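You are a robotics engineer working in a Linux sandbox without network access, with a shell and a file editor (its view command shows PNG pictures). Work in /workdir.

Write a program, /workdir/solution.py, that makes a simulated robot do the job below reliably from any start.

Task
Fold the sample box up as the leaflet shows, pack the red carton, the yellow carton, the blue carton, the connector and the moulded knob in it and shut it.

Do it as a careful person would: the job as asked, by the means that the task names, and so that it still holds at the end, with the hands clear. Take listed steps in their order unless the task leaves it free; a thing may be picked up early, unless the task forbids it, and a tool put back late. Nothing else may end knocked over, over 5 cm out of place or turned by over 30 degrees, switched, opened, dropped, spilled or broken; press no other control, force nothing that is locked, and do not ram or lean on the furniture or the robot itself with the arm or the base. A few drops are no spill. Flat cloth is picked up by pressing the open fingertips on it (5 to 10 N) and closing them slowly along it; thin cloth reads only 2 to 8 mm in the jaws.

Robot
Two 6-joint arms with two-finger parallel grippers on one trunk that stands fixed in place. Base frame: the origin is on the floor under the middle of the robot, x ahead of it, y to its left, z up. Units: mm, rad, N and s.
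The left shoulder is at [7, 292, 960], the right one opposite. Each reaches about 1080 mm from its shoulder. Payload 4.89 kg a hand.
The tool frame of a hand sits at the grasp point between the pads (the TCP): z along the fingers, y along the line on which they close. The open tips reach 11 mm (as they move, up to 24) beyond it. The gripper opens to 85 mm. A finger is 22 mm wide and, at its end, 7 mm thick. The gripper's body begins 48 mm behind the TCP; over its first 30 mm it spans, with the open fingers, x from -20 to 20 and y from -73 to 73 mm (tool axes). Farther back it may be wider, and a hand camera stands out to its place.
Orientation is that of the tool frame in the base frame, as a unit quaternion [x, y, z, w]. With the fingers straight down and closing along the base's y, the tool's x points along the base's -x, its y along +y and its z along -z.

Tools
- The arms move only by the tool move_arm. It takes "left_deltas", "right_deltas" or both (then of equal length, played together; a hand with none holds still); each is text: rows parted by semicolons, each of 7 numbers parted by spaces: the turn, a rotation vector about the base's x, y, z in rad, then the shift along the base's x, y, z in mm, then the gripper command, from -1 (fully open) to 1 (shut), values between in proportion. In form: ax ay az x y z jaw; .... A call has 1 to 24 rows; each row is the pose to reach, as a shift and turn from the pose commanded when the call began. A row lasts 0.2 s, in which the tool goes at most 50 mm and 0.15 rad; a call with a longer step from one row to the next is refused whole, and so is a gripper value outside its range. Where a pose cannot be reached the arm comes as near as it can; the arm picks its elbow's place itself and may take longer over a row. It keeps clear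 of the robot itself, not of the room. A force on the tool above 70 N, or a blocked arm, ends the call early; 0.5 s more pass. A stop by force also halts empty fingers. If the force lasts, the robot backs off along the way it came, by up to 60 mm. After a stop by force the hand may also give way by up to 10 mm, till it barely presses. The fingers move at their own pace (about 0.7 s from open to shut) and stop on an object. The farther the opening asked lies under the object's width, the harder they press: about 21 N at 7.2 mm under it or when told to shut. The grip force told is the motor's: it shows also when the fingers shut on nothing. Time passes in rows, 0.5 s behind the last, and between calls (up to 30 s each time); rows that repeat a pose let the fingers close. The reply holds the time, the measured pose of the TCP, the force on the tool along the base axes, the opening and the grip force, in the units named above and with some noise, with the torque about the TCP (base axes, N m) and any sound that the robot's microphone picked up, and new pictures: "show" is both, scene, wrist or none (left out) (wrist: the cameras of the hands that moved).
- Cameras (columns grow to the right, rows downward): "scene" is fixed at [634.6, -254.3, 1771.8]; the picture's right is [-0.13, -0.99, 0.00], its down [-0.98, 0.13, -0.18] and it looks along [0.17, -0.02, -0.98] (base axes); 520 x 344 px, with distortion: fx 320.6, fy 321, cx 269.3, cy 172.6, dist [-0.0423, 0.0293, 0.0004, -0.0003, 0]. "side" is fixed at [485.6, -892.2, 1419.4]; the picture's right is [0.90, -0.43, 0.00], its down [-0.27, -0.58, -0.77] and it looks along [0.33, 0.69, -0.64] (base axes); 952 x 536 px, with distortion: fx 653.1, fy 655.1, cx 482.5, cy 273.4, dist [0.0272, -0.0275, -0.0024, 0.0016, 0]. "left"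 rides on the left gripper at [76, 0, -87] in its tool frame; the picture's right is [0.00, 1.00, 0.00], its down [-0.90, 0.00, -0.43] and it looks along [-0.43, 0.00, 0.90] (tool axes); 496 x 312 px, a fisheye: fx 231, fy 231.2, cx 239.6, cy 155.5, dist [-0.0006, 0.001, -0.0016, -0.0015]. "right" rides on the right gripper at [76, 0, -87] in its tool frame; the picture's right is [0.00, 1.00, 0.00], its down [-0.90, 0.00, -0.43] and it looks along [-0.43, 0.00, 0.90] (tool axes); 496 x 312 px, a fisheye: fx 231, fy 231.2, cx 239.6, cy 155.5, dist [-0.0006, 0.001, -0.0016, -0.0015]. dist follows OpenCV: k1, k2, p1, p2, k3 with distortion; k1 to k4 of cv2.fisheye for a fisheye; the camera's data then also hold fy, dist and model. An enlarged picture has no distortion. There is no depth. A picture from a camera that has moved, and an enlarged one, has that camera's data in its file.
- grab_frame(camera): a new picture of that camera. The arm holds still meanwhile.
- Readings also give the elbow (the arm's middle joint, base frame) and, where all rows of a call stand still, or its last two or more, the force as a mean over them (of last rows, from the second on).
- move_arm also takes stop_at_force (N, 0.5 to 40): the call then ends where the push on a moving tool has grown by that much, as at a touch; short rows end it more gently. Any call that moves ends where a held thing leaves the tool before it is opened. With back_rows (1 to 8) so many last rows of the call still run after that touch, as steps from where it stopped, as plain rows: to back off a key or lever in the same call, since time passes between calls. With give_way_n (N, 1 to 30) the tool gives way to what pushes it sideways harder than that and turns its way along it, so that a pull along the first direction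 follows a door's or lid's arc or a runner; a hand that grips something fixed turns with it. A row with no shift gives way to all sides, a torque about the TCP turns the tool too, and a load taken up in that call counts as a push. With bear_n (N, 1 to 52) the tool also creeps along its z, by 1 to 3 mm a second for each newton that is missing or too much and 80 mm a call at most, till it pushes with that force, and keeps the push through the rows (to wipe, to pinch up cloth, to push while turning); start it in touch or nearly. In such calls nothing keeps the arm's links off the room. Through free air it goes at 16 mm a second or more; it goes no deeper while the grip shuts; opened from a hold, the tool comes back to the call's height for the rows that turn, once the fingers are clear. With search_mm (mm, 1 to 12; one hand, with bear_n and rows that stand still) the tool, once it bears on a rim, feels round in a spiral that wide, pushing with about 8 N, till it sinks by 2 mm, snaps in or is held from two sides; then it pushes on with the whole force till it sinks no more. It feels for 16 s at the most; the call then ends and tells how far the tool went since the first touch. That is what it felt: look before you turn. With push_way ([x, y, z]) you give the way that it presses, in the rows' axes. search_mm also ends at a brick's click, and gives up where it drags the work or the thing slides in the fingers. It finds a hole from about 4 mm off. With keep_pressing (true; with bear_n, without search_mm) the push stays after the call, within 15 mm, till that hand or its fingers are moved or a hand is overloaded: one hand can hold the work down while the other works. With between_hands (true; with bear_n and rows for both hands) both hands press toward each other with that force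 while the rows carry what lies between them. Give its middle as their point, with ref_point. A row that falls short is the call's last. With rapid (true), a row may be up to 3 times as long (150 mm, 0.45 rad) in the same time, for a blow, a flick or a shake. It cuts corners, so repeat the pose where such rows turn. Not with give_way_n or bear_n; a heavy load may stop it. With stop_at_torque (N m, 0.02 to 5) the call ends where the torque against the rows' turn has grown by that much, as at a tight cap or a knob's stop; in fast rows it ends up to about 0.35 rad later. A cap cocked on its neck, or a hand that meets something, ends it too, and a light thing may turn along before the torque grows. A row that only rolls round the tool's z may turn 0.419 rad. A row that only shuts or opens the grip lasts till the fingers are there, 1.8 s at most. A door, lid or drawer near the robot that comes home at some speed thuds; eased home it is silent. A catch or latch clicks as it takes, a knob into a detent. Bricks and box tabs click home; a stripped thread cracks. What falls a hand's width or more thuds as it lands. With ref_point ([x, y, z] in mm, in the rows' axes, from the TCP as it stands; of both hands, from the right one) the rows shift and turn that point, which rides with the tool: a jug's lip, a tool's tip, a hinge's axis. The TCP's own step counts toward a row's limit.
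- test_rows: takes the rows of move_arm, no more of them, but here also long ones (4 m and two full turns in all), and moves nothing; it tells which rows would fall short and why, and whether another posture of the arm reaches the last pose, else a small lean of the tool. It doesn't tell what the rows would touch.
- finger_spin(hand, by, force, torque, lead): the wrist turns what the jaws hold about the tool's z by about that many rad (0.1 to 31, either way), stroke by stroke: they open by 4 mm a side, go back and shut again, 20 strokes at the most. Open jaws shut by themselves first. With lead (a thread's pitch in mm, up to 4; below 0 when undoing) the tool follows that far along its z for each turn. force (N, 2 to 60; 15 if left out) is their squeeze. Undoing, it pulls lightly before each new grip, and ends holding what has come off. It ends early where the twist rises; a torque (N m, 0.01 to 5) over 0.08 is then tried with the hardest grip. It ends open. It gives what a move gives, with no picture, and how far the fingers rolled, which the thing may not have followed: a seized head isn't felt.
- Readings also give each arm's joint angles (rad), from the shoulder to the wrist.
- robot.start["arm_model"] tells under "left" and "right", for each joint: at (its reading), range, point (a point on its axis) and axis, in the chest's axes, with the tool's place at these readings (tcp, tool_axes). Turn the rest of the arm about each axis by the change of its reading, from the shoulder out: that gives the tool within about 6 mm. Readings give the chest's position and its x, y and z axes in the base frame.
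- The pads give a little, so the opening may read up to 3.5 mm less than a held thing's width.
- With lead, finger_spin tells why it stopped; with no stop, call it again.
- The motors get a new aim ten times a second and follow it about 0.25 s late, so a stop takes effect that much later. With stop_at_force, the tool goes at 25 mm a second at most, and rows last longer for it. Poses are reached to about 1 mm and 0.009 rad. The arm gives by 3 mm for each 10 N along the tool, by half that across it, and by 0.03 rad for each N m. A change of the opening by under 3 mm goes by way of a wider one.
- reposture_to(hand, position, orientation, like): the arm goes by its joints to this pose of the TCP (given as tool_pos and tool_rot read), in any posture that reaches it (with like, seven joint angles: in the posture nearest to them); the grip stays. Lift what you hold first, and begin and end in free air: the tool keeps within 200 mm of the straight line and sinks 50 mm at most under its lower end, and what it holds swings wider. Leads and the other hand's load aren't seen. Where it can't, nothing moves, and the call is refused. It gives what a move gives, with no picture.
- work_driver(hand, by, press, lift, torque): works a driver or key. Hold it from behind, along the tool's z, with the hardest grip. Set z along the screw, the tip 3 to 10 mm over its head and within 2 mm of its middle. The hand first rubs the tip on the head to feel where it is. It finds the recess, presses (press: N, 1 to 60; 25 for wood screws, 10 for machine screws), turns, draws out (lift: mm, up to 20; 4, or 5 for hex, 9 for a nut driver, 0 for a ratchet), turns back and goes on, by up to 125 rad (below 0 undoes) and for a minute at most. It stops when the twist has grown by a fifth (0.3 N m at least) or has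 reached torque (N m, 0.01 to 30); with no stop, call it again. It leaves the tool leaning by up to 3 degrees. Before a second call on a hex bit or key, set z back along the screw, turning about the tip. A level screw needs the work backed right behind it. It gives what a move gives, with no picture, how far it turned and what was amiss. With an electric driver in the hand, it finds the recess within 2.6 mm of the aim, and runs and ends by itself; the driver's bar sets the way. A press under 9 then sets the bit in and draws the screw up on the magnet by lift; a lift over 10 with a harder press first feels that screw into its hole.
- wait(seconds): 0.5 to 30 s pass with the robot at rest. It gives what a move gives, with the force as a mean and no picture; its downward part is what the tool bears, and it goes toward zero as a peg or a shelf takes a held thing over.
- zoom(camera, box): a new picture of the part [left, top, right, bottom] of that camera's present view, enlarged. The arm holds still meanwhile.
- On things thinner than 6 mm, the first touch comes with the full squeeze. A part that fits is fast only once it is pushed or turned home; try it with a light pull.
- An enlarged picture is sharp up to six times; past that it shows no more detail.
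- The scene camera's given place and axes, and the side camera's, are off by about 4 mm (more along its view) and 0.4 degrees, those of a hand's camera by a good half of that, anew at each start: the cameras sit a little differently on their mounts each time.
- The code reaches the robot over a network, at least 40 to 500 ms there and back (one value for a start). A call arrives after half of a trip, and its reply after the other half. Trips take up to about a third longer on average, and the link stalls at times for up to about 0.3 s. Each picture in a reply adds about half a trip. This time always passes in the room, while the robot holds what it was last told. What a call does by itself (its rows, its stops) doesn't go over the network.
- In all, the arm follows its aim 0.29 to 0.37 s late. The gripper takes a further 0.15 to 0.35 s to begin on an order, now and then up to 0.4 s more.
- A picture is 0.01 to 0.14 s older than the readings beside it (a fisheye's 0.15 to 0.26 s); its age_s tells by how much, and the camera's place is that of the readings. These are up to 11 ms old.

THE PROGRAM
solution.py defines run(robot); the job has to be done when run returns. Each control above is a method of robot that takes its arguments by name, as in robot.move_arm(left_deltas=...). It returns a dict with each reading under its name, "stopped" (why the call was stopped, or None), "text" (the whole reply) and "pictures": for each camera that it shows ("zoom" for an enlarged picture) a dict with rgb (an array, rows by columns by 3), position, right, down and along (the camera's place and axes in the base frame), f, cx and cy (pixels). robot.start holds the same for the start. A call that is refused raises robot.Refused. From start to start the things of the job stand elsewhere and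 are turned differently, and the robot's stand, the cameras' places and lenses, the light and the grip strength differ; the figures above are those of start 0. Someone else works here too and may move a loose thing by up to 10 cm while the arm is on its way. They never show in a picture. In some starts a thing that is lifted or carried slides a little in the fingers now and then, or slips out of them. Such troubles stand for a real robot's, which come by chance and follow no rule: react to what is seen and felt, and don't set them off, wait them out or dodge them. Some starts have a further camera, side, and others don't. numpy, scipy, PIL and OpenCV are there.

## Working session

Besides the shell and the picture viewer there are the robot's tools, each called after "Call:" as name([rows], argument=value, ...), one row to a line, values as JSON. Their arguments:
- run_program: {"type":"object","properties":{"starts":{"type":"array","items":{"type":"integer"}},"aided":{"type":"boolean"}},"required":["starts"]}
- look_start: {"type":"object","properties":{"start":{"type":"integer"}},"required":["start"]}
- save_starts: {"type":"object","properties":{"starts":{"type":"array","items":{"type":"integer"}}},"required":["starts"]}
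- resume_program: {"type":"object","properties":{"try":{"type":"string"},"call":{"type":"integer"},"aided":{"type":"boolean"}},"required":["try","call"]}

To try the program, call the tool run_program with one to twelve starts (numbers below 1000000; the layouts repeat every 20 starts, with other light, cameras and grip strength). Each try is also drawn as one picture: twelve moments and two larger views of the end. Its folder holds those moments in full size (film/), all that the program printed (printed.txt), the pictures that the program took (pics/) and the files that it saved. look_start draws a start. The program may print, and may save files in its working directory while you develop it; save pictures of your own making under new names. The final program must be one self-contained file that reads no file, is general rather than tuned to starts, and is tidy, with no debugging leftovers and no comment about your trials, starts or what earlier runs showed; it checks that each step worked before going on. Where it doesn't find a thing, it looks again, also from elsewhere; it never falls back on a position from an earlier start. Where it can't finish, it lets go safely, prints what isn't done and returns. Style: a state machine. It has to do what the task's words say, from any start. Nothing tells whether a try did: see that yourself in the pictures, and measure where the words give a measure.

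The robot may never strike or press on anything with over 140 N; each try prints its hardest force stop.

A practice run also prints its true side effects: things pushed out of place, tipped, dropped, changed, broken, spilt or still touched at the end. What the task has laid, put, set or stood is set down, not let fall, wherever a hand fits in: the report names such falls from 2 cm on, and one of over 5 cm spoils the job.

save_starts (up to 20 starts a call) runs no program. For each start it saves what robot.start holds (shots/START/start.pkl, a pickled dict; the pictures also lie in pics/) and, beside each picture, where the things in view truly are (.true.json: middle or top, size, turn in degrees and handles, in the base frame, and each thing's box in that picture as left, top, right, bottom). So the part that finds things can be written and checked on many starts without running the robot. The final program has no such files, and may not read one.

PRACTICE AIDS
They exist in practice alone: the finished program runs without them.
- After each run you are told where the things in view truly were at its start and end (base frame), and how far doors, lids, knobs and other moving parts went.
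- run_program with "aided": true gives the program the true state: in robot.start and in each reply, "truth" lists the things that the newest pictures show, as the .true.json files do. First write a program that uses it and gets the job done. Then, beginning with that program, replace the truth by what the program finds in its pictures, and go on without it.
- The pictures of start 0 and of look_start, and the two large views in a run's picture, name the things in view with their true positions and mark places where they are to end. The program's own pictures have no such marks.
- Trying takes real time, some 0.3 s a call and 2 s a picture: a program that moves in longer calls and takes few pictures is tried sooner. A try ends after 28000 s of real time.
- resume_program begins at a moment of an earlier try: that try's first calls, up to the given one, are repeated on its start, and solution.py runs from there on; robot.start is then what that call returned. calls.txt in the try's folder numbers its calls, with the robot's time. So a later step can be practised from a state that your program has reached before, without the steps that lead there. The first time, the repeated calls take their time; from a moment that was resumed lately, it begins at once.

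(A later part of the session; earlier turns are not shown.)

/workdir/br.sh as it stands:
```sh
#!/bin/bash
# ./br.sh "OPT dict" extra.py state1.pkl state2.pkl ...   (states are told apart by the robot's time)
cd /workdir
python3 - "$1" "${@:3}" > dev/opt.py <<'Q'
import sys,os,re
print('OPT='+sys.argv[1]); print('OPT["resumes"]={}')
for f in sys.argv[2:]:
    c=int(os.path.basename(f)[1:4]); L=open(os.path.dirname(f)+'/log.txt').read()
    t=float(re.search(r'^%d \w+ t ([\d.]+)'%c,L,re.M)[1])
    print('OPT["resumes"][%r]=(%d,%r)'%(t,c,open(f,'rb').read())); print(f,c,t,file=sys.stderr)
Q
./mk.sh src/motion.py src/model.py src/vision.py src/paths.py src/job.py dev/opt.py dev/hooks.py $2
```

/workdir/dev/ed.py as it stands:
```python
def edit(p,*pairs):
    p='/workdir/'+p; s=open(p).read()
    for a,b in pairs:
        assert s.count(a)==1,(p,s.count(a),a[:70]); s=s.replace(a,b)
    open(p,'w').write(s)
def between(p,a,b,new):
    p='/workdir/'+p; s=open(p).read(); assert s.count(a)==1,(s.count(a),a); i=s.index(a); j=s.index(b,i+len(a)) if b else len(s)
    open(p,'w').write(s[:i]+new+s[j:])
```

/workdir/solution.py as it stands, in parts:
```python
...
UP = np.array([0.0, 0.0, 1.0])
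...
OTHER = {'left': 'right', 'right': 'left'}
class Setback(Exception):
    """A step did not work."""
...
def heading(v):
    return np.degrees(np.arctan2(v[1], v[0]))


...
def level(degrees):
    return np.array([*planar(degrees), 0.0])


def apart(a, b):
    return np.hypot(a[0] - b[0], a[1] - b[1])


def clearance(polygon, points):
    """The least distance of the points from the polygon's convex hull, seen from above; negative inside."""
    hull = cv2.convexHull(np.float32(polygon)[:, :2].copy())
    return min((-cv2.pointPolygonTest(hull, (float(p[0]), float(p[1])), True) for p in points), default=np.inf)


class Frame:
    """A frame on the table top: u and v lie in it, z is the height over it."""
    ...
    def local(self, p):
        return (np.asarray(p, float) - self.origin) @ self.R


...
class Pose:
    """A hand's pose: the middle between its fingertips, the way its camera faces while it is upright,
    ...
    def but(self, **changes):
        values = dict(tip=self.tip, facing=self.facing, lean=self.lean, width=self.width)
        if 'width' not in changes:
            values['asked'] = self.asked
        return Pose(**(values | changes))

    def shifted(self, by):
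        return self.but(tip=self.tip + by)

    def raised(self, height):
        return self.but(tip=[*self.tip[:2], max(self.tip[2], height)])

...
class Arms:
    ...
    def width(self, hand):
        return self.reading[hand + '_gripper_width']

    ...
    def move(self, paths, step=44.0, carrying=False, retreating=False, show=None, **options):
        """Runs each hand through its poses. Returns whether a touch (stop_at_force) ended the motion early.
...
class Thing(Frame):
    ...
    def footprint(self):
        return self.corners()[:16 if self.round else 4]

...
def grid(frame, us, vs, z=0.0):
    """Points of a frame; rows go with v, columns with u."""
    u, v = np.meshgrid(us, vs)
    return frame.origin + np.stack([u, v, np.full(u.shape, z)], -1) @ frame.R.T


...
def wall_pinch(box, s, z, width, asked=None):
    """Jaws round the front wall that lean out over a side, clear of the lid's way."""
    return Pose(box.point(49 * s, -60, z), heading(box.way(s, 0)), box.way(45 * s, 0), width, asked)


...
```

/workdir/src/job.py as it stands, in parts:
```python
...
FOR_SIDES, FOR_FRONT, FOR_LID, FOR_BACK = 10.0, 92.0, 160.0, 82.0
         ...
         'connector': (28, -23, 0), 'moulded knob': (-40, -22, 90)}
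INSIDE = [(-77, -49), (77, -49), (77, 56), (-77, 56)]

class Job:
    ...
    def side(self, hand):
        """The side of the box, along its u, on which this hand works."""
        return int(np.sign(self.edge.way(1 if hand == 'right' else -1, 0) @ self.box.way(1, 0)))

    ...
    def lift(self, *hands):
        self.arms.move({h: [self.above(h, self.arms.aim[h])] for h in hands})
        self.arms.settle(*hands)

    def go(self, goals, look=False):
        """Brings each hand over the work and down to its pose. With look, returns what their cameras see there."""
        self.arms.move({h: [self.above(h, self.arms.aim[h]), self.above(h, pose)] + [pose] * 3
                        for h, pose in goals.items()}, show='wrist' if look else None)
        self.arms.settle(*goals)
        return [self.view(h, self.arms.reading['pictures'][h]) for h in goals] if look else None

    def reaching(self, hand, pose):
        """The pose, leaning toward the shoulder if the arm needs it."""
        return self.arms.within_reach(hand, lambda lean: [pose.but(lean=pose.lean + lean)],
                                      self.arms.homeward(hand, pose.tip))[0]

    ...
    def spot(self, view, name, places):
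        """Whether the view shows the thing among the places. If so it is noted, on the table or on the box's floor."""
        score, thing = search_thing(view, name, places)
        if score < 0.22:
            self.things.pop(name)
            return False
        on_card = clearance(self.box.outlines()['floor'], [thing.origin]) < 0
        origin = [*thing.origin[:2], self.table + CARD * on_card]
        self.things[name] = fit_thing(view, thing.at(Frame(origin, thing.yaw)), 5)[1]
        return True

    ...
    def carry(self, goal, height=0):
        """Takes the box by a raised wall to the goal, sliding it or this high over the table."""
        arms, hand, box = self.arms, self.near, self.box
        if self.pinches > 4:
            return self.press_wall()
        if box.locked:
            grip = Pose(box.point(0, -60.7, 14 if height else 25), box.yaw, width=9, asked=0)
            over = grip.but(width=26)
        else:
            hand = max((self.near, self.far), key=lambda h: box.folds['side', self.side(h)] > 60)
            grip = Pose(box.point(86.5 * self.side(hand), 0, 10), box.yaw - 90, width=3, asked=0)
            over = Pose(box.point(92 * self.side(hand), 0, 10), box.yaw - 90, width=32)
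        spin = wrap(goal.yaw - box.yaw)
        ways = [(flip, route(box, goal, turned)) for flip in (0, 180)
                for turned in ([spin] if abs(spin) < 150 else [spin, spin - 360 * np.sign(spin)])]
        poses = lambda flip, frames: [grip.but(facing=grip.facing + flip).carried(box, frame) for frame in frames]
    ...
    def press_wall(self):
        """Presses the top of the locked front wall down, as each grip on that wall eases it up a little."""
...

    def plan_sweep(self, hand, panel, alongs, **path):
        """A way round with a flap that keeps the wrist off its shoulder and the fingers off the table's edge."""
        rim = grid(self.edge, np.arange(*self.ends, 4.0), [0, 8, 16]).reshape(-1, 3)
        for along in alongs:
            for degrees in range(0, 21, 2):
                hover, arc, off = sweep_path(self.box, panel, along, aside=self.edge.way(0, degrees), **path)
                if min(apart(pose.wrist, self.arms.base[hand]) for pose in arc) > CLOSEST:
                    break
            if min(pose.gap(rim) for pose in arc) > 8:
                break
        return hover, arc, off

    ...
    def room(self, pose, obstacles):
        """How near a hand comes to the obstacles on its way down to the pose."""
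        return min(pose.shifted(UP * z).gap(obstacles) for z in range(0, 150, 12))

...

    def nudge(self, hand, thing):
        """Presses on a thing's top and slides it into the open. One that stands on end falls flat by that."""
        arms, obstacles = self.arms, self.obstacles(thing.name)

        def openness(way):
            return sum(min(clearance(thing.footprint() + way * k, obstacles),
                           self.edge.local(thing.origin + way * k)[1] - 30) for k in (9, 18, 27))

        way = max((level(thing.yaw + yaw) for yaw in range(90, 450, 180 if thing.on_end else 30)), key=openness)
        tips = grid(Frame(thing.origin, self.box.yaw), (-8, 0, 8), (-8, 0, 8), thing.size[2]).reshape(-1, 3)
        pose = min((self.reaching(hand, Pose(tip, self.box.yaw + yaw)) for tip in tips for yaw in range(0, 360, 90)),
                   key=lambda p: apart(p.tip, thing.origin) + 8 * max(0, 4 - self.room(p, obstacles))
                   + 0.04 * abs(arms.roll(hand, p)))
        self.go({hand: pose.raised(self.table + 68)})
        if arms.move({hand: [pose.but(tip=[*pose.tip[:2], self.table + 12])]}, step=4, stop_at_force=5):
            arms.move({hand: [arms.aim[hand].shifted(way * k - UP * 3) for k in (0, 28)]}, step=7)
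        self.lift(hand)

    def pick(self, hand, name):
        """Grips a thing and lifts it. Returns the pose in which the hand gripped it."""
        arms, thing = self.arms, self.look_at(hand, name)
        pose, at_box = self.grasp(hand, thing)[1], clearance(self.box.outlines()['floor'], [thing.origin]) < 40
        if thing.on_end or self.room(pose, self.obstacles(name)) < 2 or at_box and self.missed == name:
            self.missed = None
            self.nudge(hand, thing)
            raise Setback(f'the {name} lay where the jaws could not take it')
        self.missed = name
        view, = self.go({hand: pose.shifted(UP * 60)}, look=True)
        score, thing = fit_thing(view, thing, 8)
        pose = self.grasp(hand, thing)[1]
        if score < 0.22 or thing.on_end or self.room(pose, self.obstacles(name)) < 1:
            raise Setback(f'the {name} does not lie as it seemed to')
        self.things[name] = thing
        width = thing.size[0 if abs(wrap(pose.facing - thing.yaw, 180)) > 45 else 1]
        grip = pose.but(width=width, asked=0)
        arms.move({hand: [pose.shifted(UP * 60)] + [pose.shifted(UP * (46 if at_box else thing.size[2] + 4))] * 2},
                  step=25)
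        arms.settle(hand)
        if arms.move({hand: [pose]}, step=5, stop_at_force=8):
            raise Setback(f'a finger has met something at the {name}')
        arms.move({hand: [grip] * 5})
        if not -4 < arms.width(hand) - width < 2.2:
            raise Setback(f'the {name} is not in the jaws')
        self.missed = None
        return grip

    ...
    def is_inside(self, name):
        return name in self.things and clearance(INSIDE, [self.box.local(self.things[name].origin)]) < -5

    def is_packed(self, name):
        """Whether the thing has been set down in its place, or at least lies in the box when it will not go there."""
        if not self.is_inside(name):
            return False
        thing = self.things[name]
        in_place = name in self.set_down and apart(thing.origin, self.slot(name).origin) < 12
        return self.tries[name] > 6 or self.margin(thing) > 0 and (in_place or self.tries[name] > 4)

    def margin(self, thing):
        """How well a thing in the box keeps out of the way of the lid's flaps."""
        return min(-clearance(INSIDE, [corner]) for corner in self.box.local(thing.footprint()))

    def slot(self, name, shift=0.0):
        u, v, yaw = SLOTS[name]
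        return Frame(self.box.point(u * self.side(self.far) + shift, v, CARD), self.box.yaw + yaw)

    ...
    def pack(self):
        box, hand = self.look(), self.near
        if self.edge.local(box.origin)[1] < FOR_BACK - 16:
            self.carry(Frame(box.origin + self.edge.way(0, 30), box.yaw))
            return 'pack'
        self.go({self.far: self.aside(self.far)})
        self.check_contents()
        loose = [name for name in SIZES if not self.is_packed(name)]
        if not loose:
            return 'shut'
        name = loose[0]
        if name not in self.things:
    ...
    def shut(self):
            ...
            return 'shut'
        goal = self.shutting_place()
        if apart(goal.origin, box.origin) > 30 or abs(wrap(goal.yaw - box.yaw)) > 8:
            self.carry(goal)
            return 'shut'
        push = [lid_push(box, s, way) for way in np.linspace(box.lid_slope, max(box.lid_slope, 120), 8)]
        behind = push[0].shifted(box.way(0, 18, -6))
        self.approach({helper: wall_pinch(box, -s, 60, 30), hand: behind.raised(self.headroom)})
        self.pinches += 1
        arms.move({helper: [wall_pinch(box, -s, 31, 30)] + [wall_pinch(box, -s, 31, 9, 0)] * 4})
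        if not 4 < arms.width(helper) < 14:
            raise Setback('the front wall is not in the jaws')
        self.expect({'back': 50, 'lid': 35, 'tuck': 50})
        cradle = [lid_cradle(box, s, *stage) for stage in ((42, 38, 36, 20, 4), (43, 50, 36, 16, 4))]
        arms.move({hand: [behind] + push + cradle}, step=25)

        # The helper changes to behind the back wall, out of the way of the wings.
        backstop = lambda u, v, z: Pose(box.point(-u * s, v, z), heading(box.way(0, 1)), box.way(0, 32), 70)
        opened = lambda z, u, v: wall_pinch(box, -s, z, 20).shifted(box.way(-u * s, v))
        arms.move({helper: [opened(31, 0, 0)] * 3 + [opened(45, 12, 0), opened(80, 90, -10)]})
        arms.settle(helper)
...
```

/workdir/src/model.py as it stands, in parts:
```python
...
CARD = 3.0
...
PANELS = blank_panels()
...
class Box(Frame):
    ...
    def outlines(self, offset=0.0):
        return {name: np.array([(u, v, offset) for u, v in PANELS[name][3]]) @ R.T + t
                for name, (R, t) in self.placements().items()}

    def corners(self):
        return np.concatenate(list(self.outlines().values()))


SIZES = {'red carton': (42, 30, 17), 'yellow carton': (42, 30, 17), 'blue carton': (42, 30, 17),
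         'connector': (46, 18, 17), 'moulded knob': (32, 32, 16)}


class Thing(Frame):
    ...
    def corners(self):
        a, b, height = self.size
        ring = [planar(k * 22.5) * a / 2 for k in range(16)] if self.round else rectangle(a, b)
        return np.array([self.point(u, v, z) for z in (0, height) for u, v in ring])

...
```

```bash
cd /workdir; d=$(ls -d runs/*|tail -1); sed 's/  */ /g; s/| Ls.*//; s/| seen.*//' $d/log.txt | grep -v search | cut -c1-170 | head -70
```

```text
## ---- call 145 t425 pack
146 move t 429.0 l p[563.5 -78.7 913.8] F[-0.4 -0.1 0.1] w0.1 q6 -36 r p[ 567.3 -292.6 914.5] F[-0.5 0. 0.6] w0.0 q6 -71 
## 146 look v1 q0.80 err [ 1.3 -0.6] 0.3 z739.8 
147 move t 433.0 l p[400.6 139.1 990.4] F[-1. 0.5 -0.8] w0.1 q6 22 
148 move t 436.9 r p[ 799.6 -519.7 937.1] F[0.5 0.1 0.6] w59.9 q6 -11 
149 move t 440.2 l p[398.4 138.4 987.8] F[-0.4 0.7 -0.1] w0.1 q6 22 r p[ 502.2 -450.2 1012.6] F[ 0.3 -1. -0.6] w59.9 q6 -21 
151 move t 443.6 r p[ 689.1 -254.4 937.4] F[ 0. 0.5 -0.5] w59.9 q6 -12 
## 151 fit v5 q0.41 red carton [ 717.6 -248.6 742.8] size (30, 17, 42) err [2.6 0.4] 81 tilt 90
152 move t 446.5 r p[ 718.6 -250.2 808.1] F[-0.7 0.3 -0.9] w0.0 q6 2 
153 move t 448.9 r p[ 717.9 -249.9 784.6] F[-0.6 1.3 1.3] w0.0 q6 2 stopped in row 9 (right hand): the force on the tool changed by as much as was asked; the commanded po
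154 move t 450.8 r p[ 690.2 -246.7 784.8] F[2.3 0. 5.6] w0.0 q6 2 
155 move t 452.3 r p[ 687.7 -244.9 916.1] F[0.5 0.2 0.4] w0.0 q6 3 
## SETBACK Setback('the red carton lay where the jaws could not take it') [1756, 1529, 1420]
156 move t 453.3 l p[398.2 138.2 987.9] F[-0.1 0.4 -0.4] w0.1 q6 22 r p[ 688.3 -245.5 916.4] F[-0.7 -0.2 0. ] w0.0 q6 3 
## ---- call 156 t453 pack
157 move t 456.9 l p[567.9 -75.3 916.7] F[-0.3 0.4 0.2] w0.1 q6 -36 r p[ 570.7 -294.9 918.1] F[-0.4 -0.3 -0.1] w0.0 q6 -72 
## 157 look v6 q0.78 err [ 0.3 -1.1] 0.6 z739.8 
158 move t 461.3 l p[397. 137.2 984.4] F[-0.3 0.6 0.1] w0.1 q6 22 r p[ 706.6 -181.5 802.4] F[-0.9 0. -0.3] w25.9 q6 -82 
## 158 guard v7 gain -1784 ok true shift [-0.3 1.1]
159 move t 464.0 r p[ 705.5 -180.9 765.2] F[-0.9 -0.3 3.6] w10.0 q6 -82 
160 move t 465.4 r p[ 736. -180.7 765.2] F[-1.7 -0.7 3.9] w10.0 q6 -82 
161 move t 467.8 r p[ 735.7 -179.9 764.3] F[0.5 0.5 0. ] w26.1 q6 -82 
162 move t 469.4 r p[ 735.7 -181.8 915.1] F[-0.1 -0.6 -0.3] w26.1 q6 -82 
## ---- call 162 t469 pack
163 move t 473.0 l p[571.3 -73.4 919.8] F[-0.3 0. -0.2] w0.1 q6 -37 r p[ 573.5 -286.4 916.7] F[ 0.1 0.1 -0.4] w0.0 q6 -71 
## 163 look v8 q0.78 err [ 1.5 -0.9] 0.2 z739.8 
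164 move t 477.0 l p[400.8 136.5 987.6] F[-0.7 0.3 -0.6] w0.1 q6 22 
165 move t 480.0 r p[ 647.9 -192.8 935.6] F[-0.3 0.4 -0.3] w60.6 q6 -12 
## 165 fit v10 q0.36 red carton [ 730.3 -251. 742.8] size (42, 30, 17) err [12.3 -5. ] 88 tilt 90
166 move t 482.3 r p[ 701.2 -259.5 936.5] F[-0.1 -0.9 0.1] w60.6 q6 -12 
## 166 fit v12 q0.42 red carton [ 720.6 -244.7 742.8] size (30, 17, 42) err [2.6 1.3] 83 tilt 90
167 move t 485.1 r p[ 720.3 -246. 808.2] F[ 0.4 -0.6 0. ] w0.0 q6 2 
168 move t 487.5 r p[ 720.7 -243.6 784.5] F[-0.4 0.1 2.5] w0.0 q6 3 stopped in row 9 (right hand): the force on the tool changed by as much as was asked; the commanded po
169 move t 489.3 r p[ 694.6 -242.2 785. ] F[ 4. -1.3 10.6] w0.0 q6 3 
170 move t 490.9 r p[ 693. -241.5 913.9] F[ 0.1 -0.1 0.6] w0.0 q6 3 
## SETBACK Setback('the red carton lay where the jaws could not take it') [1756, 1529, 1420]
171 move t 491.9 l p[400.8 136.5 987.7] F[1. 0. 0.2] w0.1 q6 22 r p[ 692.2 -242.1 914.8] F[ 0.4 -0.4 1.1] w0.0 q6 3 
## ---- call 171 t492 pack
172 move t 495.5 l p[569.6 -72.9 913.2] F[-0.3 1.1 -0.4] w0.1 q6 -36 r p[ 571.3 -290.6 915.2] F[ 0.3 0.2 -0.1] w0.0 q6 -71 
## 172 look v13 q0.72 err [ 0.9 -0.4] 0.1 z739.8 
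173 move t 499.9 l p[397.7 135.8 989.8] F[-0.1 0.3 1.2] w0.1 q6 23 r p[ 711.6 -175.5 800.5] F[0.7 0.8 0.8] w26.2 q6 -82 
## 173 guard v14 gain -1823 ok true shift [-0.9 0.4]
174 move t 502.6 r p[ 712.9 -180.2 766.6] F[0.2 0.4 2.6] w9.6 q6 -82 
175 move t 504.0 r p[ 743.3 -179.8 766.6] F[-0.4 -1.1 -0.4] w9.6 q6 -82 
176 move t 506.4 r p[ 743.7 -180. 766.7] F[0.3 0.1 0.1] w26.3 q6 -82 
177 move t 508.0 r p[ 743.4 -181.4 916.5] F[ 0.3 0.2 -0.1] w26.3 q6 -83 
## ---- call 177 t508 pack
178 move t 511.6 l p[576.1 -68.4 915.3] F[0.4 0.4 0.1] w0.1 q6 -37 r p[ 577.2 -287.2 914.2] F[-0.9 -0.1 -0.8] w0.1 q6 -70 
## 178 look v15 q0.87 err [ 1.2 -0.9] 0.5 z739.8 
179 move t 515.5 l p[396.4 136.8 987.1] F[-0.6 -0.1 -0.2] w0.1 q6 23 
180 move t 518.5 r p[ 655.7 -190.5 935.5] F[-0.1 1.1 -0.2] w61.0 q6 -13 
## 180 fit v17 q0.37 red carton [ 738.6 -249.2 742.8] size (42, 30, 17) err [12.6 -4.2] 87 tilt 90
181 move t 520.8 r p[ 709.3 -256.9 933.7] F[-0.3 0.3 0.1] w61.0 q6 -11 
## 181 fit v19 q0.42 red carton [ 728.7 -244. 742.8] size (30, 17, 42) err [2.7 1. ] 80 tilt 90
182 move t 523.6 r p[ 730.6 -243.1 807.4] F[ 0.1 -0.4 -0.9] w0.0 q6 2 
183 move t 526.0 r p[ 726.7 -243.3 784.4] F[-0.1 0.2 1. ] w0.0 q6 2 stopped in row 9 (right hand): the force on the tool changed by as much as was asked; the commanded po
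184 move t 527.8 r p[ 701.2 -242.2 784.7] F[ 2.9 -0.4 7.3] w0.0 q6 2 
185 move t 529.4 r p[ 699.7 -240.3 911.9] F[ 0. -0.3 -0.4] w0.0 q6 3 
## SETBACK Setback('the red carton lay where the jaws could not take it') [1756, 1529, 1420]
186 move t 530.4 l p[396.3 136.8 987.1] F[ 0.4 -0.8 -0.5] w0.1 q6 23 r p[ 700.3 -241.2 915.3] F[ 0.1 0.5 -0.2] w0.0 q6 2 
## ---- call 186 t530 pack
187 move t 534.0 l p[578.6 -72.1 914.5] F[-0.6 -0.2 -0.7] w0.1 q6 -37 r p[ 578.8 -290.9 915.7] F[ 0.2 0.1 -0.3] w0.0 q6 -71 
## 187 look v20 q0.74 err [ 0.3 -1. ] 0.4 z739.8 
188 move t 538.0 l p[396.9 137.1 985.9] F[0.2 0.1 0.1] w0.1 q6 22 
189 move t 541.0 r p[ 630.1 -189.9 933.7] F[-0.7 -0.7 1. ] w60.2 q6 -13 
## 189 fit v22 q0.35 red carton [ 714.4 -248.2 742.8] size (42, 30, 17) err [12.4 -5.2] 85 tilt 90
190 move t 543.3 r p[ 683.6 -256.5 936. ] F[ 0.8 -0.8 0.5] w60.2 q6 -12 
## 190 fit v24 q0.43 red carton [ 704. -242.3 742.8] size (30, 17, 42) err [2. 0.7] 82 tilt 90
191 move t 546.2 r p[ 706.3 -239.2 805.7] F[-0.2 0.2 -0.1] w0.2 q6 3 
192 move t 548.5 r p[ 705.2 -243.3 784.7] F[ 0.2 -0.8 1.2] w0.2 q6 2 stopped in row 8 (right hand): the force on the tool changed by as much as was asked; the commanded p
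```

```bash
cd /workdir && cp solution_056.py solution.py && ls runs | tail -3; diff <(cat src_059/*.py) <(cat src/*.py) | head -5; grep -E '^##' runs/060_start612/log.txt | grep -v search | sed 's/  */ /g; s/| seen.*//' | cut -c1-130 | tail -62
```

```text
059_start610
059_start612
060_start612
28,29c28,29
<         self.things, self.unsure, self.station, self.tries = {}, [], 0.0, Counter()
<         self.last_look, self.doubted, self.pinches = None, None, 0
---
>         self.things, self.set_down, self.tries, self.missed = {}, set(), Counter(), None
## 294 fit v76 q0.73 yellow carton [ 787.6 -157.7 739.8] size (42, 30, 17) err [ 0.6 -0.7] -0 tilt 0
## ---- call 302 t833 pack
## 303 look v77 q0.76 err [ 0.7 -1.2] 0.9 z739.8 
## 305 fit v79 q0.57 red carton [698. -95.4 742.8] size (42, 30, 17) err [1. 0.6] -1 tilt 180
## 305 fit v81 q0.75 yellow carton [663.3 -35.8 742.8] size (42, 30, 17) err [1.3 0.2] 0 tilt 0
## 306 fit v83 q0.46 blue carton [ 738.7 -463.1 739.8] size (42, 30, 17) err [ 0.7 -0.1] -1 tilt 0
## 307 fit v84 q0.61 blue carton [ 738.4 -463.1 739.8] size (42, 30, 17) err [ 0.4 -0.1] 1 tilt 0
## INJECT drop blue carton row 11 of 15 [-85.4 -2.2 56. ]
## SETBACK Setback('injected drop') [1756, 1539, 1790, 1447, 1805]
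## ---- call 315 t867 pack
## 316 look v85 q0.71 err [ 0.2 -1.6] 0.6 z739.8 
## 318 fit v87 q0.58 red carton [697.8 -96. 742.8] size (42, 30, 17) err [ 0.8 -0. ] 0 tilt 180
## 318 fit v89 q0.79 yellow carton [663.1 -36. 742.8] size (42, 30, 17) err [ 1.1 -0. ] 0 tilt 0
## 322 fit v93 q0.37 blue carton [ 692.2 -144.4 739.8] size (30, 17, 42) err [1.2 1.6] -89 tilt 90
## SETBACK Setback('the blue carton lay where the jaws could not take it') [1756, 1529, 1420]
## ---- call 327 t897 pack
## 328 look v94 q0.77 err [ 0.7 -1.5] 0.8 z739.8 
## 330 fit v96 q0.57 red carton [698.1 -95.2 742.8] size (42, 30, 17) err [1.1 0.8] 0 tilt 180
## 330 fit v98 q0.77 yellow carton [663.3 -36. 742.8] size (42, 30, 17) err [1.3 0. ] 0 tilt 0
## 331 fit v100 q0.51 blue carton [ 690.8 -177.2 739.8] size (42, 30, 17) err [ 0.8 -0.2] 0 tilt 180
## 332 fit v101 q0.64 blue carton [ 690.3 -176.9 739.8] size (42, 30, 17) err [0.3 0.1] 0 tilt 180
## ---- call 340 t929 pack
## 341 look v102 q0.72 err [ 0.3 -1.5] 0.7 z739.8 
## 343 fit v104 q0.49 red carton [690.6 -95.9 742.8] size (30, 17, 42) err [-6.4 0.1] -88 tilt 180
## 343 fit v106 q0.71 yellow carton [663.2 -36.2 742.8] size (42, 30, 17) err [ 1.2 -0.2] 0 tilt 0
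## 343 fit v108 q0.46 blue carton [653.3 -86.8 742.8] size (42, 17, 30) err [-6.7 -0.8] 0 tilt 140
## 344 fit v110 q0.34 connector [775. 19.6 739.8] size (46, 18, 17) err [0. 0.6] 2 tilt 0
## SETBACK Setback('the connector lay where the jaws could not take it') [1756, 1529, 1420]
## ---- call 349 t954 pack
## 350 look v111 q0.80 err [ 0.5 -1.4] 0.7 z739.8 
## 352 fit v113 q0.49 red carton [690.5 -95.4 742.8] size (30, 17, 42) err [-6.5 0.6] -88 tilt 180
## 352 fit v115 q0.76 yellow carton [663.3 -35.8 742.8] size (42, 30, 17) err [1.3 0.2] 0 tilt 0
## 352 fit v117 q0.45 blue carton [653.2 -86.3 742.8] size (42, 17, 30) err [-6.8 -0.3] 0 tilt 140
## 353 fit v119 q0.42 connector [802.4 26.9 739.8] size (46, 18, 17) err [0.4 0.9] 1 tilt 0
## 354 fit v120 q0.63 connector [802.4 26.1 739.8] size (46, 18, 17) err [0.4 0.1] 1 tilt 0
## INJECT drop connector row 4 of 23 [ 52. -105.3 56. ]
## SETBACK Setback('injected drop') [1756, 1539, 1790, 1447, 1805]
## ---- call 362 t985 pack
## 363 look v121 q0.68 err [ 0.4 -1.9] 0.8 z739.8 
## 365 fit v123 q0.48 red carton [690.9 -95.6 742.8] size (30, 17, 42) err [-6.1 0.4] -88 tilt 180
## 365 fit v125 q0.73 yellow carton [663.4 -35.9 742.8] size (42, 30, 17) err [1.4 0.1] 0 tilt 0
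## 365 fit v127 q0.45 blue carton [653.5 -86.6 742.8] size (42, 17, 30) err [-6.5 -0.6] 0 tilt 140
## 366 fit v129 q0.34 connector [769.2 -5.9 739.8] size (46, 18, 17) err [0.2 0.1] 0 tilt 90
## SETBACK Setback('the connector lay where the jaws could not take it') [1756, 1529, 1420]
## ---- call 371 t1010 pack
## 372 look v130 q0.81 err [ 0.8 -1.4] 0.8 z739.8 
## 374 fit v132 q0.49 red carton [690.8 -95.3 742.8] size (30, 17, 42) err [-6.2 0.7] -90 tilt 180
## 374 fit v134 q0.75 yellow carton [663.5 -36. 742.8] size (42, 30, 17) err [ 1.5 -0. ] 0 tilt 0
## 374 fit v136 q0.47 blue carton [653.4 -86.4 742.8] size (42, 17, 30) err [-6.6 -0.4] 0 tilt 140
## 375 fit v138 q0.32 connector [796.8 -7.1 739.8] size (46, 18, 17) err [ 0.8 -0.1] 0 tilt 90
## 376 fit v139 q0.55 connector [796.5 -7.1 739.8] size (46, 18, 17) err [ 0.5 -0.1] 0 tilt 90
## ---- call 384 t1045 pack
## 385 look v140 q0.80 err [ 1. -1.2] 0.9 z739.8 
## 387 fit v142 q0.50 red carton [690.6 -95.5 742.8] size (30, 17, 42) err [-6.4 0.5] -88 tilt 180
## 387 fit v144 q0.79 yellow carton [663.5 -36. 742.8] size (42, 30, 17) err [1.5 0. ] 0 tilt 0
## 387 fit v146 q0.46 blue carton [653.5 -86.5 742.8] size (42, 17, 30) err [-6.5 -0.5] 0 tilt 140
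## 387 fit v148 q0.43 connector [708.5 -4.6 742.8] size (46, 18, 17) err [3.5 1.4] 0 tilt 90
## 388 fit v150 q0.71 moulded knob [896.1 -25. 739.8] size (32, 32, 16) err [0.1 0. ] 0 tilt 0
## 389 fit v151 q0.67 moulded knob [895.7 -25.2 739.8] size (32, 32, 16) err [-0.3 -0.2] 0 tilt 0
## INJECT drop moulded knob row 5 of 10 [ -9.5 -91.7 56.8]
## SETBACK Setback('injected drop') [1756, 1539, 1790, 1447, 1805]
## end call 394 t1071
```

```bash
cd /workdir && python3 - <<'P'
exec(open('/workdir/dev/ed.py').read())
between('src/job.py','''    def nudge(self, hand, thing):''','''    def pick(self, hand, name):''','''    def nudge(self, hand, thing):
        """Presses on a thing's top and slides it into the open; one that stands on end falls flat by that.
        In the box, the hand on its side does so while the other holds the front wall."""
        arms, box, obstacles, holds = self.arms, self.box, self.obstacles(thing.name), {}

        def openness(way):
            return sum(min(clearance(thing.footprint() + way * k, obstacles),
                           self.edge.local(thing.origin + way * k)[1] - 30) for k in (9, 18, 27))

        way = max((level(thing.yaw + yaw) for yaw in range(90, 450, 180 if thing.on_end else 30)), key=openness)
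        if box.locked and self.is_inside(thing.name):
            hand = self.far if box.local(thing.origin + 14 * way)[0] * self.side(self.far) > 5 else self.near
            holds = {OTHER[hand]: wall_pinch(box, -self.side(hand), 60, 30)}
        tips = grid(Frame(thing.origin, box.yaw), (-8, 0, 8), (-8, 0, 8), thing.size[2]).reshape(-1, 3)
        pose = min((self.reaching(hand, Pose(tip, heading(box.way(self.side(hand), 0)))) for tip in tips),
                   key=lambda p: apart(p.tip, thing.origin) + 8 * max(0, 4 - self.room(p, obstacles)))
        self.go({hand: pose.raised(self.table + 68)} | holds)
        for holder in holds:
            self.hold_wall(holder)
        if arms.move({hand: [pose.but(tip=[*pose.tip[:2], self.table + 12])]}, step=4, stop_at_force=5):
            arms.move({hand: [arms.aim[hand].shifted(way * k - UP * 3) for k in (0, 28)]}, step=7)
        self.lift(hand)
        for holder, over in holds.items():
            arms.move({holder: [arms.aim[holder].but(width=over.width)] * 4 + [over]})

''')
edit('src/job.py',
('''    def plan_sweep(self''','''    def hold_wall(self, hand):
        """Pinches the front wall with a hand that stands open over it."""
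        box, s = self.box, self.side(hand)
        self.pinches += 1
        self.arms.move({hand: [wall_pinch(box, s, 31, 30)] + [wall_pinch(box, s, 31, 9, 0)] * 4})
        if not 4 < self.arms.width(hand) < 14:
            raise Setback('the front wall is not in the jaws')

    def plan_sweep(self'''),
('''        self.pinches += 1
        arms.move({helper: [wall_pinch(box, -s, 31, 30)] + [wall_pinch(box, -s, 31, 9, 0)] * 4})
        if not 4 < arms.width(helper) < 14:
            raise Setback('the front wall is not in the jaws')
''','''        self.hold_wall(helper)
'''),
('''        in_place = name in self.set_down and apart(thing.origin, self.slot(name).origin) < 12
        return self.tries[name] > 6 or self.margin(thing) > 0 and (in_place or self.tries[name] > 4)
''','''        in_place = name in self.set_down and apart(thing.origin, self.slot(name).origin) < 12
        harmless = self.tries[name] > 5 and not thing.on_end
        return self.tries[name] > 8 or self.margin(thing) > 0 and (in_place or harmless)
'''))
P
awk 'length>120{print FILENAME": "FNR}' src/*.py; R=runs/059_start; ./br.sh "dict(setbacks=5,until='shut')" dev/x5.py ${R}612/s145_pack.pkl ${R}607/s229_pack.pkl ${R}603/s176_pack.pkl ${R}600/s255_pack.pkl ${R}605/s321_pack.pkl ${R}604/s209_pack.pkl 2>/dev/null
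```

```text
(no output)
```

Call:
resume_program(try="059_start612", call=145, aided=true)

```text
start 612: the program ran to its end; ended at 679 s after 96 calls; force stops 0; side effects: none; picture: runs/061_start612/film.png
truly, at the start (base frame, mm): sample box middle [787.0, -258.0, 741.0], turned -101.0 degrees; red carton middle [832.0, -524.0, 748.0], turned -10.0 degrees; sample box inside top [789.0, -258.0, 743.0], turned -101.0 degrees; yellow carton middle [920.0, -451.0, 748.0], turned -162.0 degrees; blue carton middle [738.0, -463.0, 748.0], turned 61.0 degrees; connector middle [775.0, 19.0, 748.0], turned 135.0 degrees; moulded knob middle [896.0, -25.0, 748.0], turned -145.0 degrees; sample box left front ear middle [723.0, -136.0, 741.0], turned to -0.0 degrees (shut 90.0, open 0.0); sample box right front ear middle [682.0, -346.0, 741.0], turned to -0.0 degrees (shut 90.0, open 0.0); sample box inner wall middle [658.0, -233.0, 741.0], turned to 0.0 degrees (shut 90.0, open 0.0); sample box wall top middle [681.0, -237.0, 741.0], turned to -0.0 degrees (shut 90.0, open 0.0); sample box front wall middle [704.0, -242.0, 741.0], turned to -0.0 degrees (shut 90.0, open 0.0); sample box right side middle [767.0, -363.0, 741.0], turned to 0.0 degrees (shut 90.0, open 0.0); sample box left side middle [808.0, -153.0, 741.0], turned to 0.0 degrees (shut 90.0, open 0.0); black thumb nut middle [812.0, 264.0, 754.0], turned -180.0 degrees; spacer sleeve middle [863.0, 214.0, 756.0], turned -90.0 degrees
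truly, at the end (base frame, mm): sample box middle [681.0, -171.0, 741.0], turned 91.0 degrees; red carton middle [661.0, -119.0, 751.0], turned -90.0 degrees; sample box inside top [679.0, -171.0, 743.0], turned 91.0 degrees; yellow carton middle [661.0, -173.0, 751.0], turned -90.0 degrees; blue carton middle [699.0, -314.0, 748.0], turned -86.0 degrees; connector middle [775.0, 19.0, 748.0], turned 135.0 degrees; moulded knob middle [896.0, -25.0, 748.0], turned -145.0 degrees; sample box left side middle [682.0, -258.0, 762.0], turned to 88.9 degrees (shut 90.0, open 0.0); sample box left back ear middle [622.0, -236.0, 762.0], turned to 92.6 degrees (shut 90.0, open 0.0); sample box wall top middle [742.0, -171.0, 783.0], turned to 78.0 degrees (shut 90.0, open 0.0); sample box inner wall middle [738.0, -171.0, 764.0], turned to 100.8 degrees (shut 90.0, open 0.0); sample box front wall middle [745.0, -171.0, 762.0], turned to 89.4 degrees (shut 90.0, open 0.0); sample box back wall middle [600.0, -172.0, 754.0], turned to 37.1 degrees (shut 90.0, open 0.0); sample box left lid wing middle [545.0, -255.0, 815.0], turned to 91.4 degrees (shut 90.0, open 0.0); sample box right back ear middle [620.0, -109.0, 762.0], turned to 91.1 degrees (shut 90.0, open 0.0); sample box lid middle [537.0, -173.0, 802.0], turned to -0.4 degrees (shut 90.0, open 0.0)
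truly, parts that move: sample box left front ear turns from 90 (shut) to 0 (open) degrees: -0 at the start, -0 to 89.5 on the way, 89.5 at the end; sample box right front ear turns from 90 (shut) to 0 (open) degrees: -0 at the start, -0 to -0 on the way, -0 at the end; sample box inner wall turns from 90 (shut) to 0 (open) degrees: 0 at the start, 0 to 101.2 on the way, 100.8 at the end; sample box wall top turns from 90 (shut) to 0 (open) degrees: -0 at the start, -0 to 83.3 on the way, 78 at the end; sample box front wall turns from 90 (shut) to 0 (open) degrees: -0 at the start, -0 to 89.6 on the way, 89.4 at the end; sample box right side turns from 90 (shut) to 0 (open) degrees: 0 at the start, 0 to 88.9 on the way, 88.9 at the end; sample box left side turns from 90 (shut) to 0 (open) degrees: 0 at the start, 0 to 88.9 on the way, 88.9 at the end; sample box left back ear turns from 90 (shut) to 0 (open) degrees: 92.7 at the start, 92.6 to 92.7 on the way, 92.6 at the end
Trouble in packing the things: the red carton lay where the jaws could not take it
Trouble in packing the things: the red carton lay where the jaws could not take it
Trouble in packing the things: the red carton lay where the jaws could not take it
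Trouble in packing the things: the red carton lay where the jaws could not take it
Trouble in packing the things: injected drop
```

```bash
cd /workdir && cp solution_056.py solution.py; d=$(ls -d runs/*|tail -1); sed 's/  */ /g; s/| Ls.*//; s/| seen.*//; s/stopped in row/ROW/; s/the force on the tool.*//' $d/log.txt | grep -v search | cut -c1-150 | head -48
```

```text
## ---- call 145 t425 pack
146 move t 429.0 l p[563.3 -78.7 914. ] F[-0.4 -0.1 0.1] w0.1 q6 -36 r p[ 567.3 -292.4 913.9] F[-0.5 0. 0.6] w0.0 q6 -71 
## 146 look v1 q0.76 err [ 1.2 -0.6] 0.2 z739.8 
147 move t 433.0 l p[400.9 139.4 990.5] F[-1. 0.5 -0.8] w0.1 q6 22 
148 move t 436.9 r p[ 799.9 -520. 938. ] F[ 0.3 -1. 0.2] w60.1 q6 -10 
149 move t 440.3 l p[397.8 138.1 987.5] F[-0.4 0.7 -0.1] w0.1 q6 22 r p[ 502. -449.7 1012.1] F[ 0.3 -1. -0.6] w60.1 q6 -22 
151 move t 443.6 r p[ 690.2 -254.9 937.5] F[ 0. 0.5 -0.5] w60.1 q6 -11 
## 151 fit v5 q0.37 red carton [ 723. -243.9 742.8] size (42, 30, 17) err [8. 5.1] 83 tilt 90
152 move t 448.2 r p[ 715.8 -243.9 810.4] F[-0.7 0.3 -0.9] w0.0 q6 -88 
153 move t 450.6 r p[ 715.4 -245. 784.6] F[-0.1 -0.8 1.6] w0.0 q6 -88 ROW 9 (right hand): 
154 move t 452.6 r p[ 692.8 -230.4 784.5] F[ 1.3 -2.6 6.5] w0.0 q6 -86 
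155 move t 454.2 r p[ 688.4 -230.8 916.9] F[ 0.4 0.1 -0.5] w0.0 q6 -86 
## SETBACK Setback('the red carton lay where the jaws could not take it') [1769, 1545, 1435]
156 move t 455.2 l p[397.9 138.2 987.5] F[ 0.3 0.5 -0.6] w0.1 q6 22 r p[ 688.4 -230.7 917.1] F[0.6 0.7 0.1] w0.0 q6 -86 
## ---- call 156 t455 pack
157 move t 458.8 l p[566.8 -77.1 917.4] F[0.1 0.7 0.5] w0.1 q6 -36 r p[ 570.2 -293.2 915.4] F[ 0.4 0.4 -0.2] w0.0 q6 -71 
## 157 look v6 q0.73 err [ 0.4 -0.7] 0.8 z739.8 
158 move t 463.1 l p[396.3 137.3 986.5] F[-0.2 -0.1 0.4] w0.1 q6 22 r p[ 712.3 -167. 803.8] F[-0.4 -0.1 -0.3] w26.1 q6 -81 
## 158 guard v7 gain -1549 ok true shift [-0.4 0.7]
159 move t 465.8 r p[ 712.7 -170.9 763.5] F[ 1.3 -0.3 0.3] w9.4 q6 -81 
160 move t 467.2 r p[ 741.1 -171.3 763.4] F[ 0.3 -0.4 -0.1] w9.4 q6 -82 
161 move t 469.4 r p[ 742.2 -170.9 763.3] F[0.5 0.5 0. ] w26.1 q6 -81 
162 move t 471.0 r p[ 742.6 -171. 915.2] F[-0.1 -0.6 -0.3] w26.1 q6 -81 
## ---- call 162 t471 pack
163 move t 474.6 l p[576.7 -59.5 916.2] F[-0.3 0. -0.2] w0.1 q6 -38 r p[ 575.5 -279.2 913. ] F[ 0.1 0.1 -0.4] w0.0 q6 -70 
## 163 look v8 q0.81 err [ 0.4 -1. ] 0.3 z739.8 
164 move t 478.6 l p[398.2 138.2 984.6] F[-0.7 0.3 -0.6] w0.1 q6 22 
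165 move t 481.8 r p[ 692.4 -251.6 935. ] F[-0.3 0.4 -0.3] w60.2 q6 -12 
## 165 fit v10 q0.43 red carton [ 726.6 -234. 742.8] size (30, 17, 42) err [2.6 2. ] 84 tilt 90
166 move t 486.4 r p[ 725.3 -232.8 809.7] F[-0.1 -0.9 0.1] w0.1 q6 -87 
167 move t 488.6 r p[ 728.1 -234.3 784.7] F[-0.3 -0.2 2.1] w0.1 q6 -87 ROW 8 (right hand): 
168 move t 490.6 r p[ 701. -232.6 786.4] F[-3.4 -1.8 13.1] w0.1 q6 -87 
169 move t 492.2 r p[ 700.2 -232.2 911.8] F[ 1.1 -0.2 -0.6] w0.1 q6 -87 
## SETBACK Setback('the red carton lay where the jaws could not take it') [1769, 1545, 1435]
170 move t 493.2 l p[398.3 138.2 984.6] F[-0.5 0.4 0. ] w0.1 q6 22 r p[ 699.9 -232.3 915.3] F[-0.1 -0.3 0.1] w0.1 q6 -87 
## ---- call 170 t493 pack
171 move t 496.8 l p[575.1 -61.5 913.4] F[0.6 0.2 0.1] w0.1 q6 -37 r p[ 577.2 -279.8 915.3] F[0.3 0.2 0.2] w0.1 q6 -69 
## 171 look v11 q0.87 err [ 0.4 -1.3] 0.1 z739.8 
172 move t 500.8 l p[398.8 135.6 990.3] F[0.6 0.3 0.5] w0.1 q6 22 
173 move t 504.0 r p[ 695.8 -242.5 932.2] F[ 0.1 -0.3 -0.8] w60.4 q6 -12 
## 173 fit v13 q0.62 red carton [ 694.2 -233.2 742.8] size (42, 30, 17) err [0.2 0.8] -1 tilt 180
174 move t 509.9 l p[ 736.8 -119.1 798.7] F[-0.2 -0.4 0.4] w29.5 q6 -65 r p[ 696. -235.4 809.6] F[-0.2 0.3 0.3] w0.0 q6 -87 
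175 move t 511.7 l p[ 741.8 -121.4 771.4] F[0.3 0.4 1.6] w9.8 q6 -65 
176 move t 515.5 r p[ 694. -230.4 759.7] F[0.3 0. 1.1] w0.0 q6 -86 ROW 15 (right hand): 
177 move t 517.2 r p[ 683.5 -206.6 759.7] F[ 1. -4.5 8.8] w0.0 q6 -84 
178 move t 518.9 r p[ 684.3 -203.9 912.7] F[-0.2 -0.8 0.5] w0.0 q6 -84 
179 move t 520.7 l p[ 740.6 -120.8 799.7] F[0.1 0.3 0.4] w30.6 q6 -64 
## SETBACK Setback('the red carton lay where the jaws could not take it') [1769, 1545, 1435]
```

```bash
cd /workdir && python3 - <<'P'
exec(open('/workdir/dev/ed.py').read())
edit('src/job.py',
('''        return name in self.things and clearance(INSIDE, [self.box.local(self.things[name].origin)]) < -5
''','''        return name in self.things and self.box.beyond_floor(self.things[name].origin) < 0
'''),
('''        on_card = clearance(self.box.outlines()['floor'], [thing.origin]) < 0
        origin = [*thing.origin[:2], self.table + CARD * on_card]
''','''        origin = [*thing.origin[:2], self.table + CARD * (self.box.beyond_floor(thing.origin) < 0)]
'''),
('''clearance(self.box.outlines()['floor'], [thing.origin]) < 40''','''self.box.beyond_floor(thing.origin) < 40'''),
('''        if self.edge.local(box.origin)[1] < FOR_BACK - 16:
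''','''        if self.pinches > 4:
            self.press_wall()
            return 'pack'
        if self.edge.local(box.origin)[1] < FOR_BACK - 16:
'''),
('''INSIDE = [(-77, -49), (77, -49), (77, 56), (-77, 56)]''','''# The part of the floor that the lid's flaps leave free.
FREE_FLOOR = [(-77, -49), (77, -49), (77, 56), (-77, 56)]'''),
('''min(-clearance(INSIDE, [corner])''','''min(-clearance(FREE_FLOOR, [corner])'''))
edit('src/model.py',
('''    def corners(self):
        return np.concatenate(list(self.outlines().values()))
''','''    def corners(self):
        return np.concatenate(list(self.outlines().values()))

    def beyond_floor(self, point):
        """How far outside the floor a point is, seen from above; negative inside."""
        return clearance(PANELS['floor'][3], [self.local(point)])
'''))
P
grep -n INSIDE src/*.py; awk 'length>120{print FILENAME": "FNR}' src/*.py; for s in 600 601 602 603 604 605 606 607 608 609 610 612; do echo -n "$s "; python3 dev/brief.py runs/059_start$s/log.txt | grep -E '^(make_room|sides|back_wall)' | cut -c1-200 | tr '\n' '|'; echo; done; ./bx.sh "dict(setbacks=30)" dev/x5.py
```

```text
600 make_room@12|sides@18 L.67 @26 L.60 @34 L.69|back_wall@117 @122 L.65 @130 L.68|
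601 make_room@11|sides@17 L.67 @25 L.77 @33 L.64|back_wall@117 @122 L.75 @130 L.76|
602 make_room@13 {INJECT drag fallback -20}|sides@19 L.74 @25 L.75 @33 L.64 @41 L.67|back_wall@124 @129 L.67 @137 L.76|
603 make_room@12 {INJECT drag fallback -110}|sides@17 L.71 @23 L.71 @31 L.73 @39 L.67|back_wall@123 @128 L.65 @136 L.72|
604 make_room@11|sides@17 L.81 @23 L.73 @31 L.72 @39 L.72|back_wall@121 @126 L.72 @134 L.73|
605 make_room@12 {INJECT drag fallback -110}|sides@17 L.74 @23 L.74 @31 L.83 @39 L.71|back_wall@120 @125 L.77 @133 L.80|
606 make_room@12 {INJECT drag fallback -110}|sides@17 L.80 @23 L.70 @31 L.67 @39 L.62|back_wall@122 @127 L.79 @135 L.77|
607 make_room@11|sides@17 L.71 @23 L.76 @31 L.76 @39 L.69|back_wall@121 @126 L.88 @134 L.81|
608 make_room@11|sides@16 L.70 @24 L.77 @32 L.70|back_wall@113 @118 L.84 @126 L.75|
609 make_room@11|sides@17 L.83 @25 L.75 @33 L.71|back_wall@114 @119 L.81 @127 L.78|
610 make_room@11 @22 L.72|sides@29 L.71 @37 L.66 @45 L.63(v26 0.4 -2.5 0.2)|back_wall@127 @132 L.83 @140 L.63|
612 make_room@11 {INJECT drag fallback -110}|sides@16 L.66 @22 L.65 @30 L.64 @38 L.55|back_wall@120 @125 L.80 @133 L.77|
```

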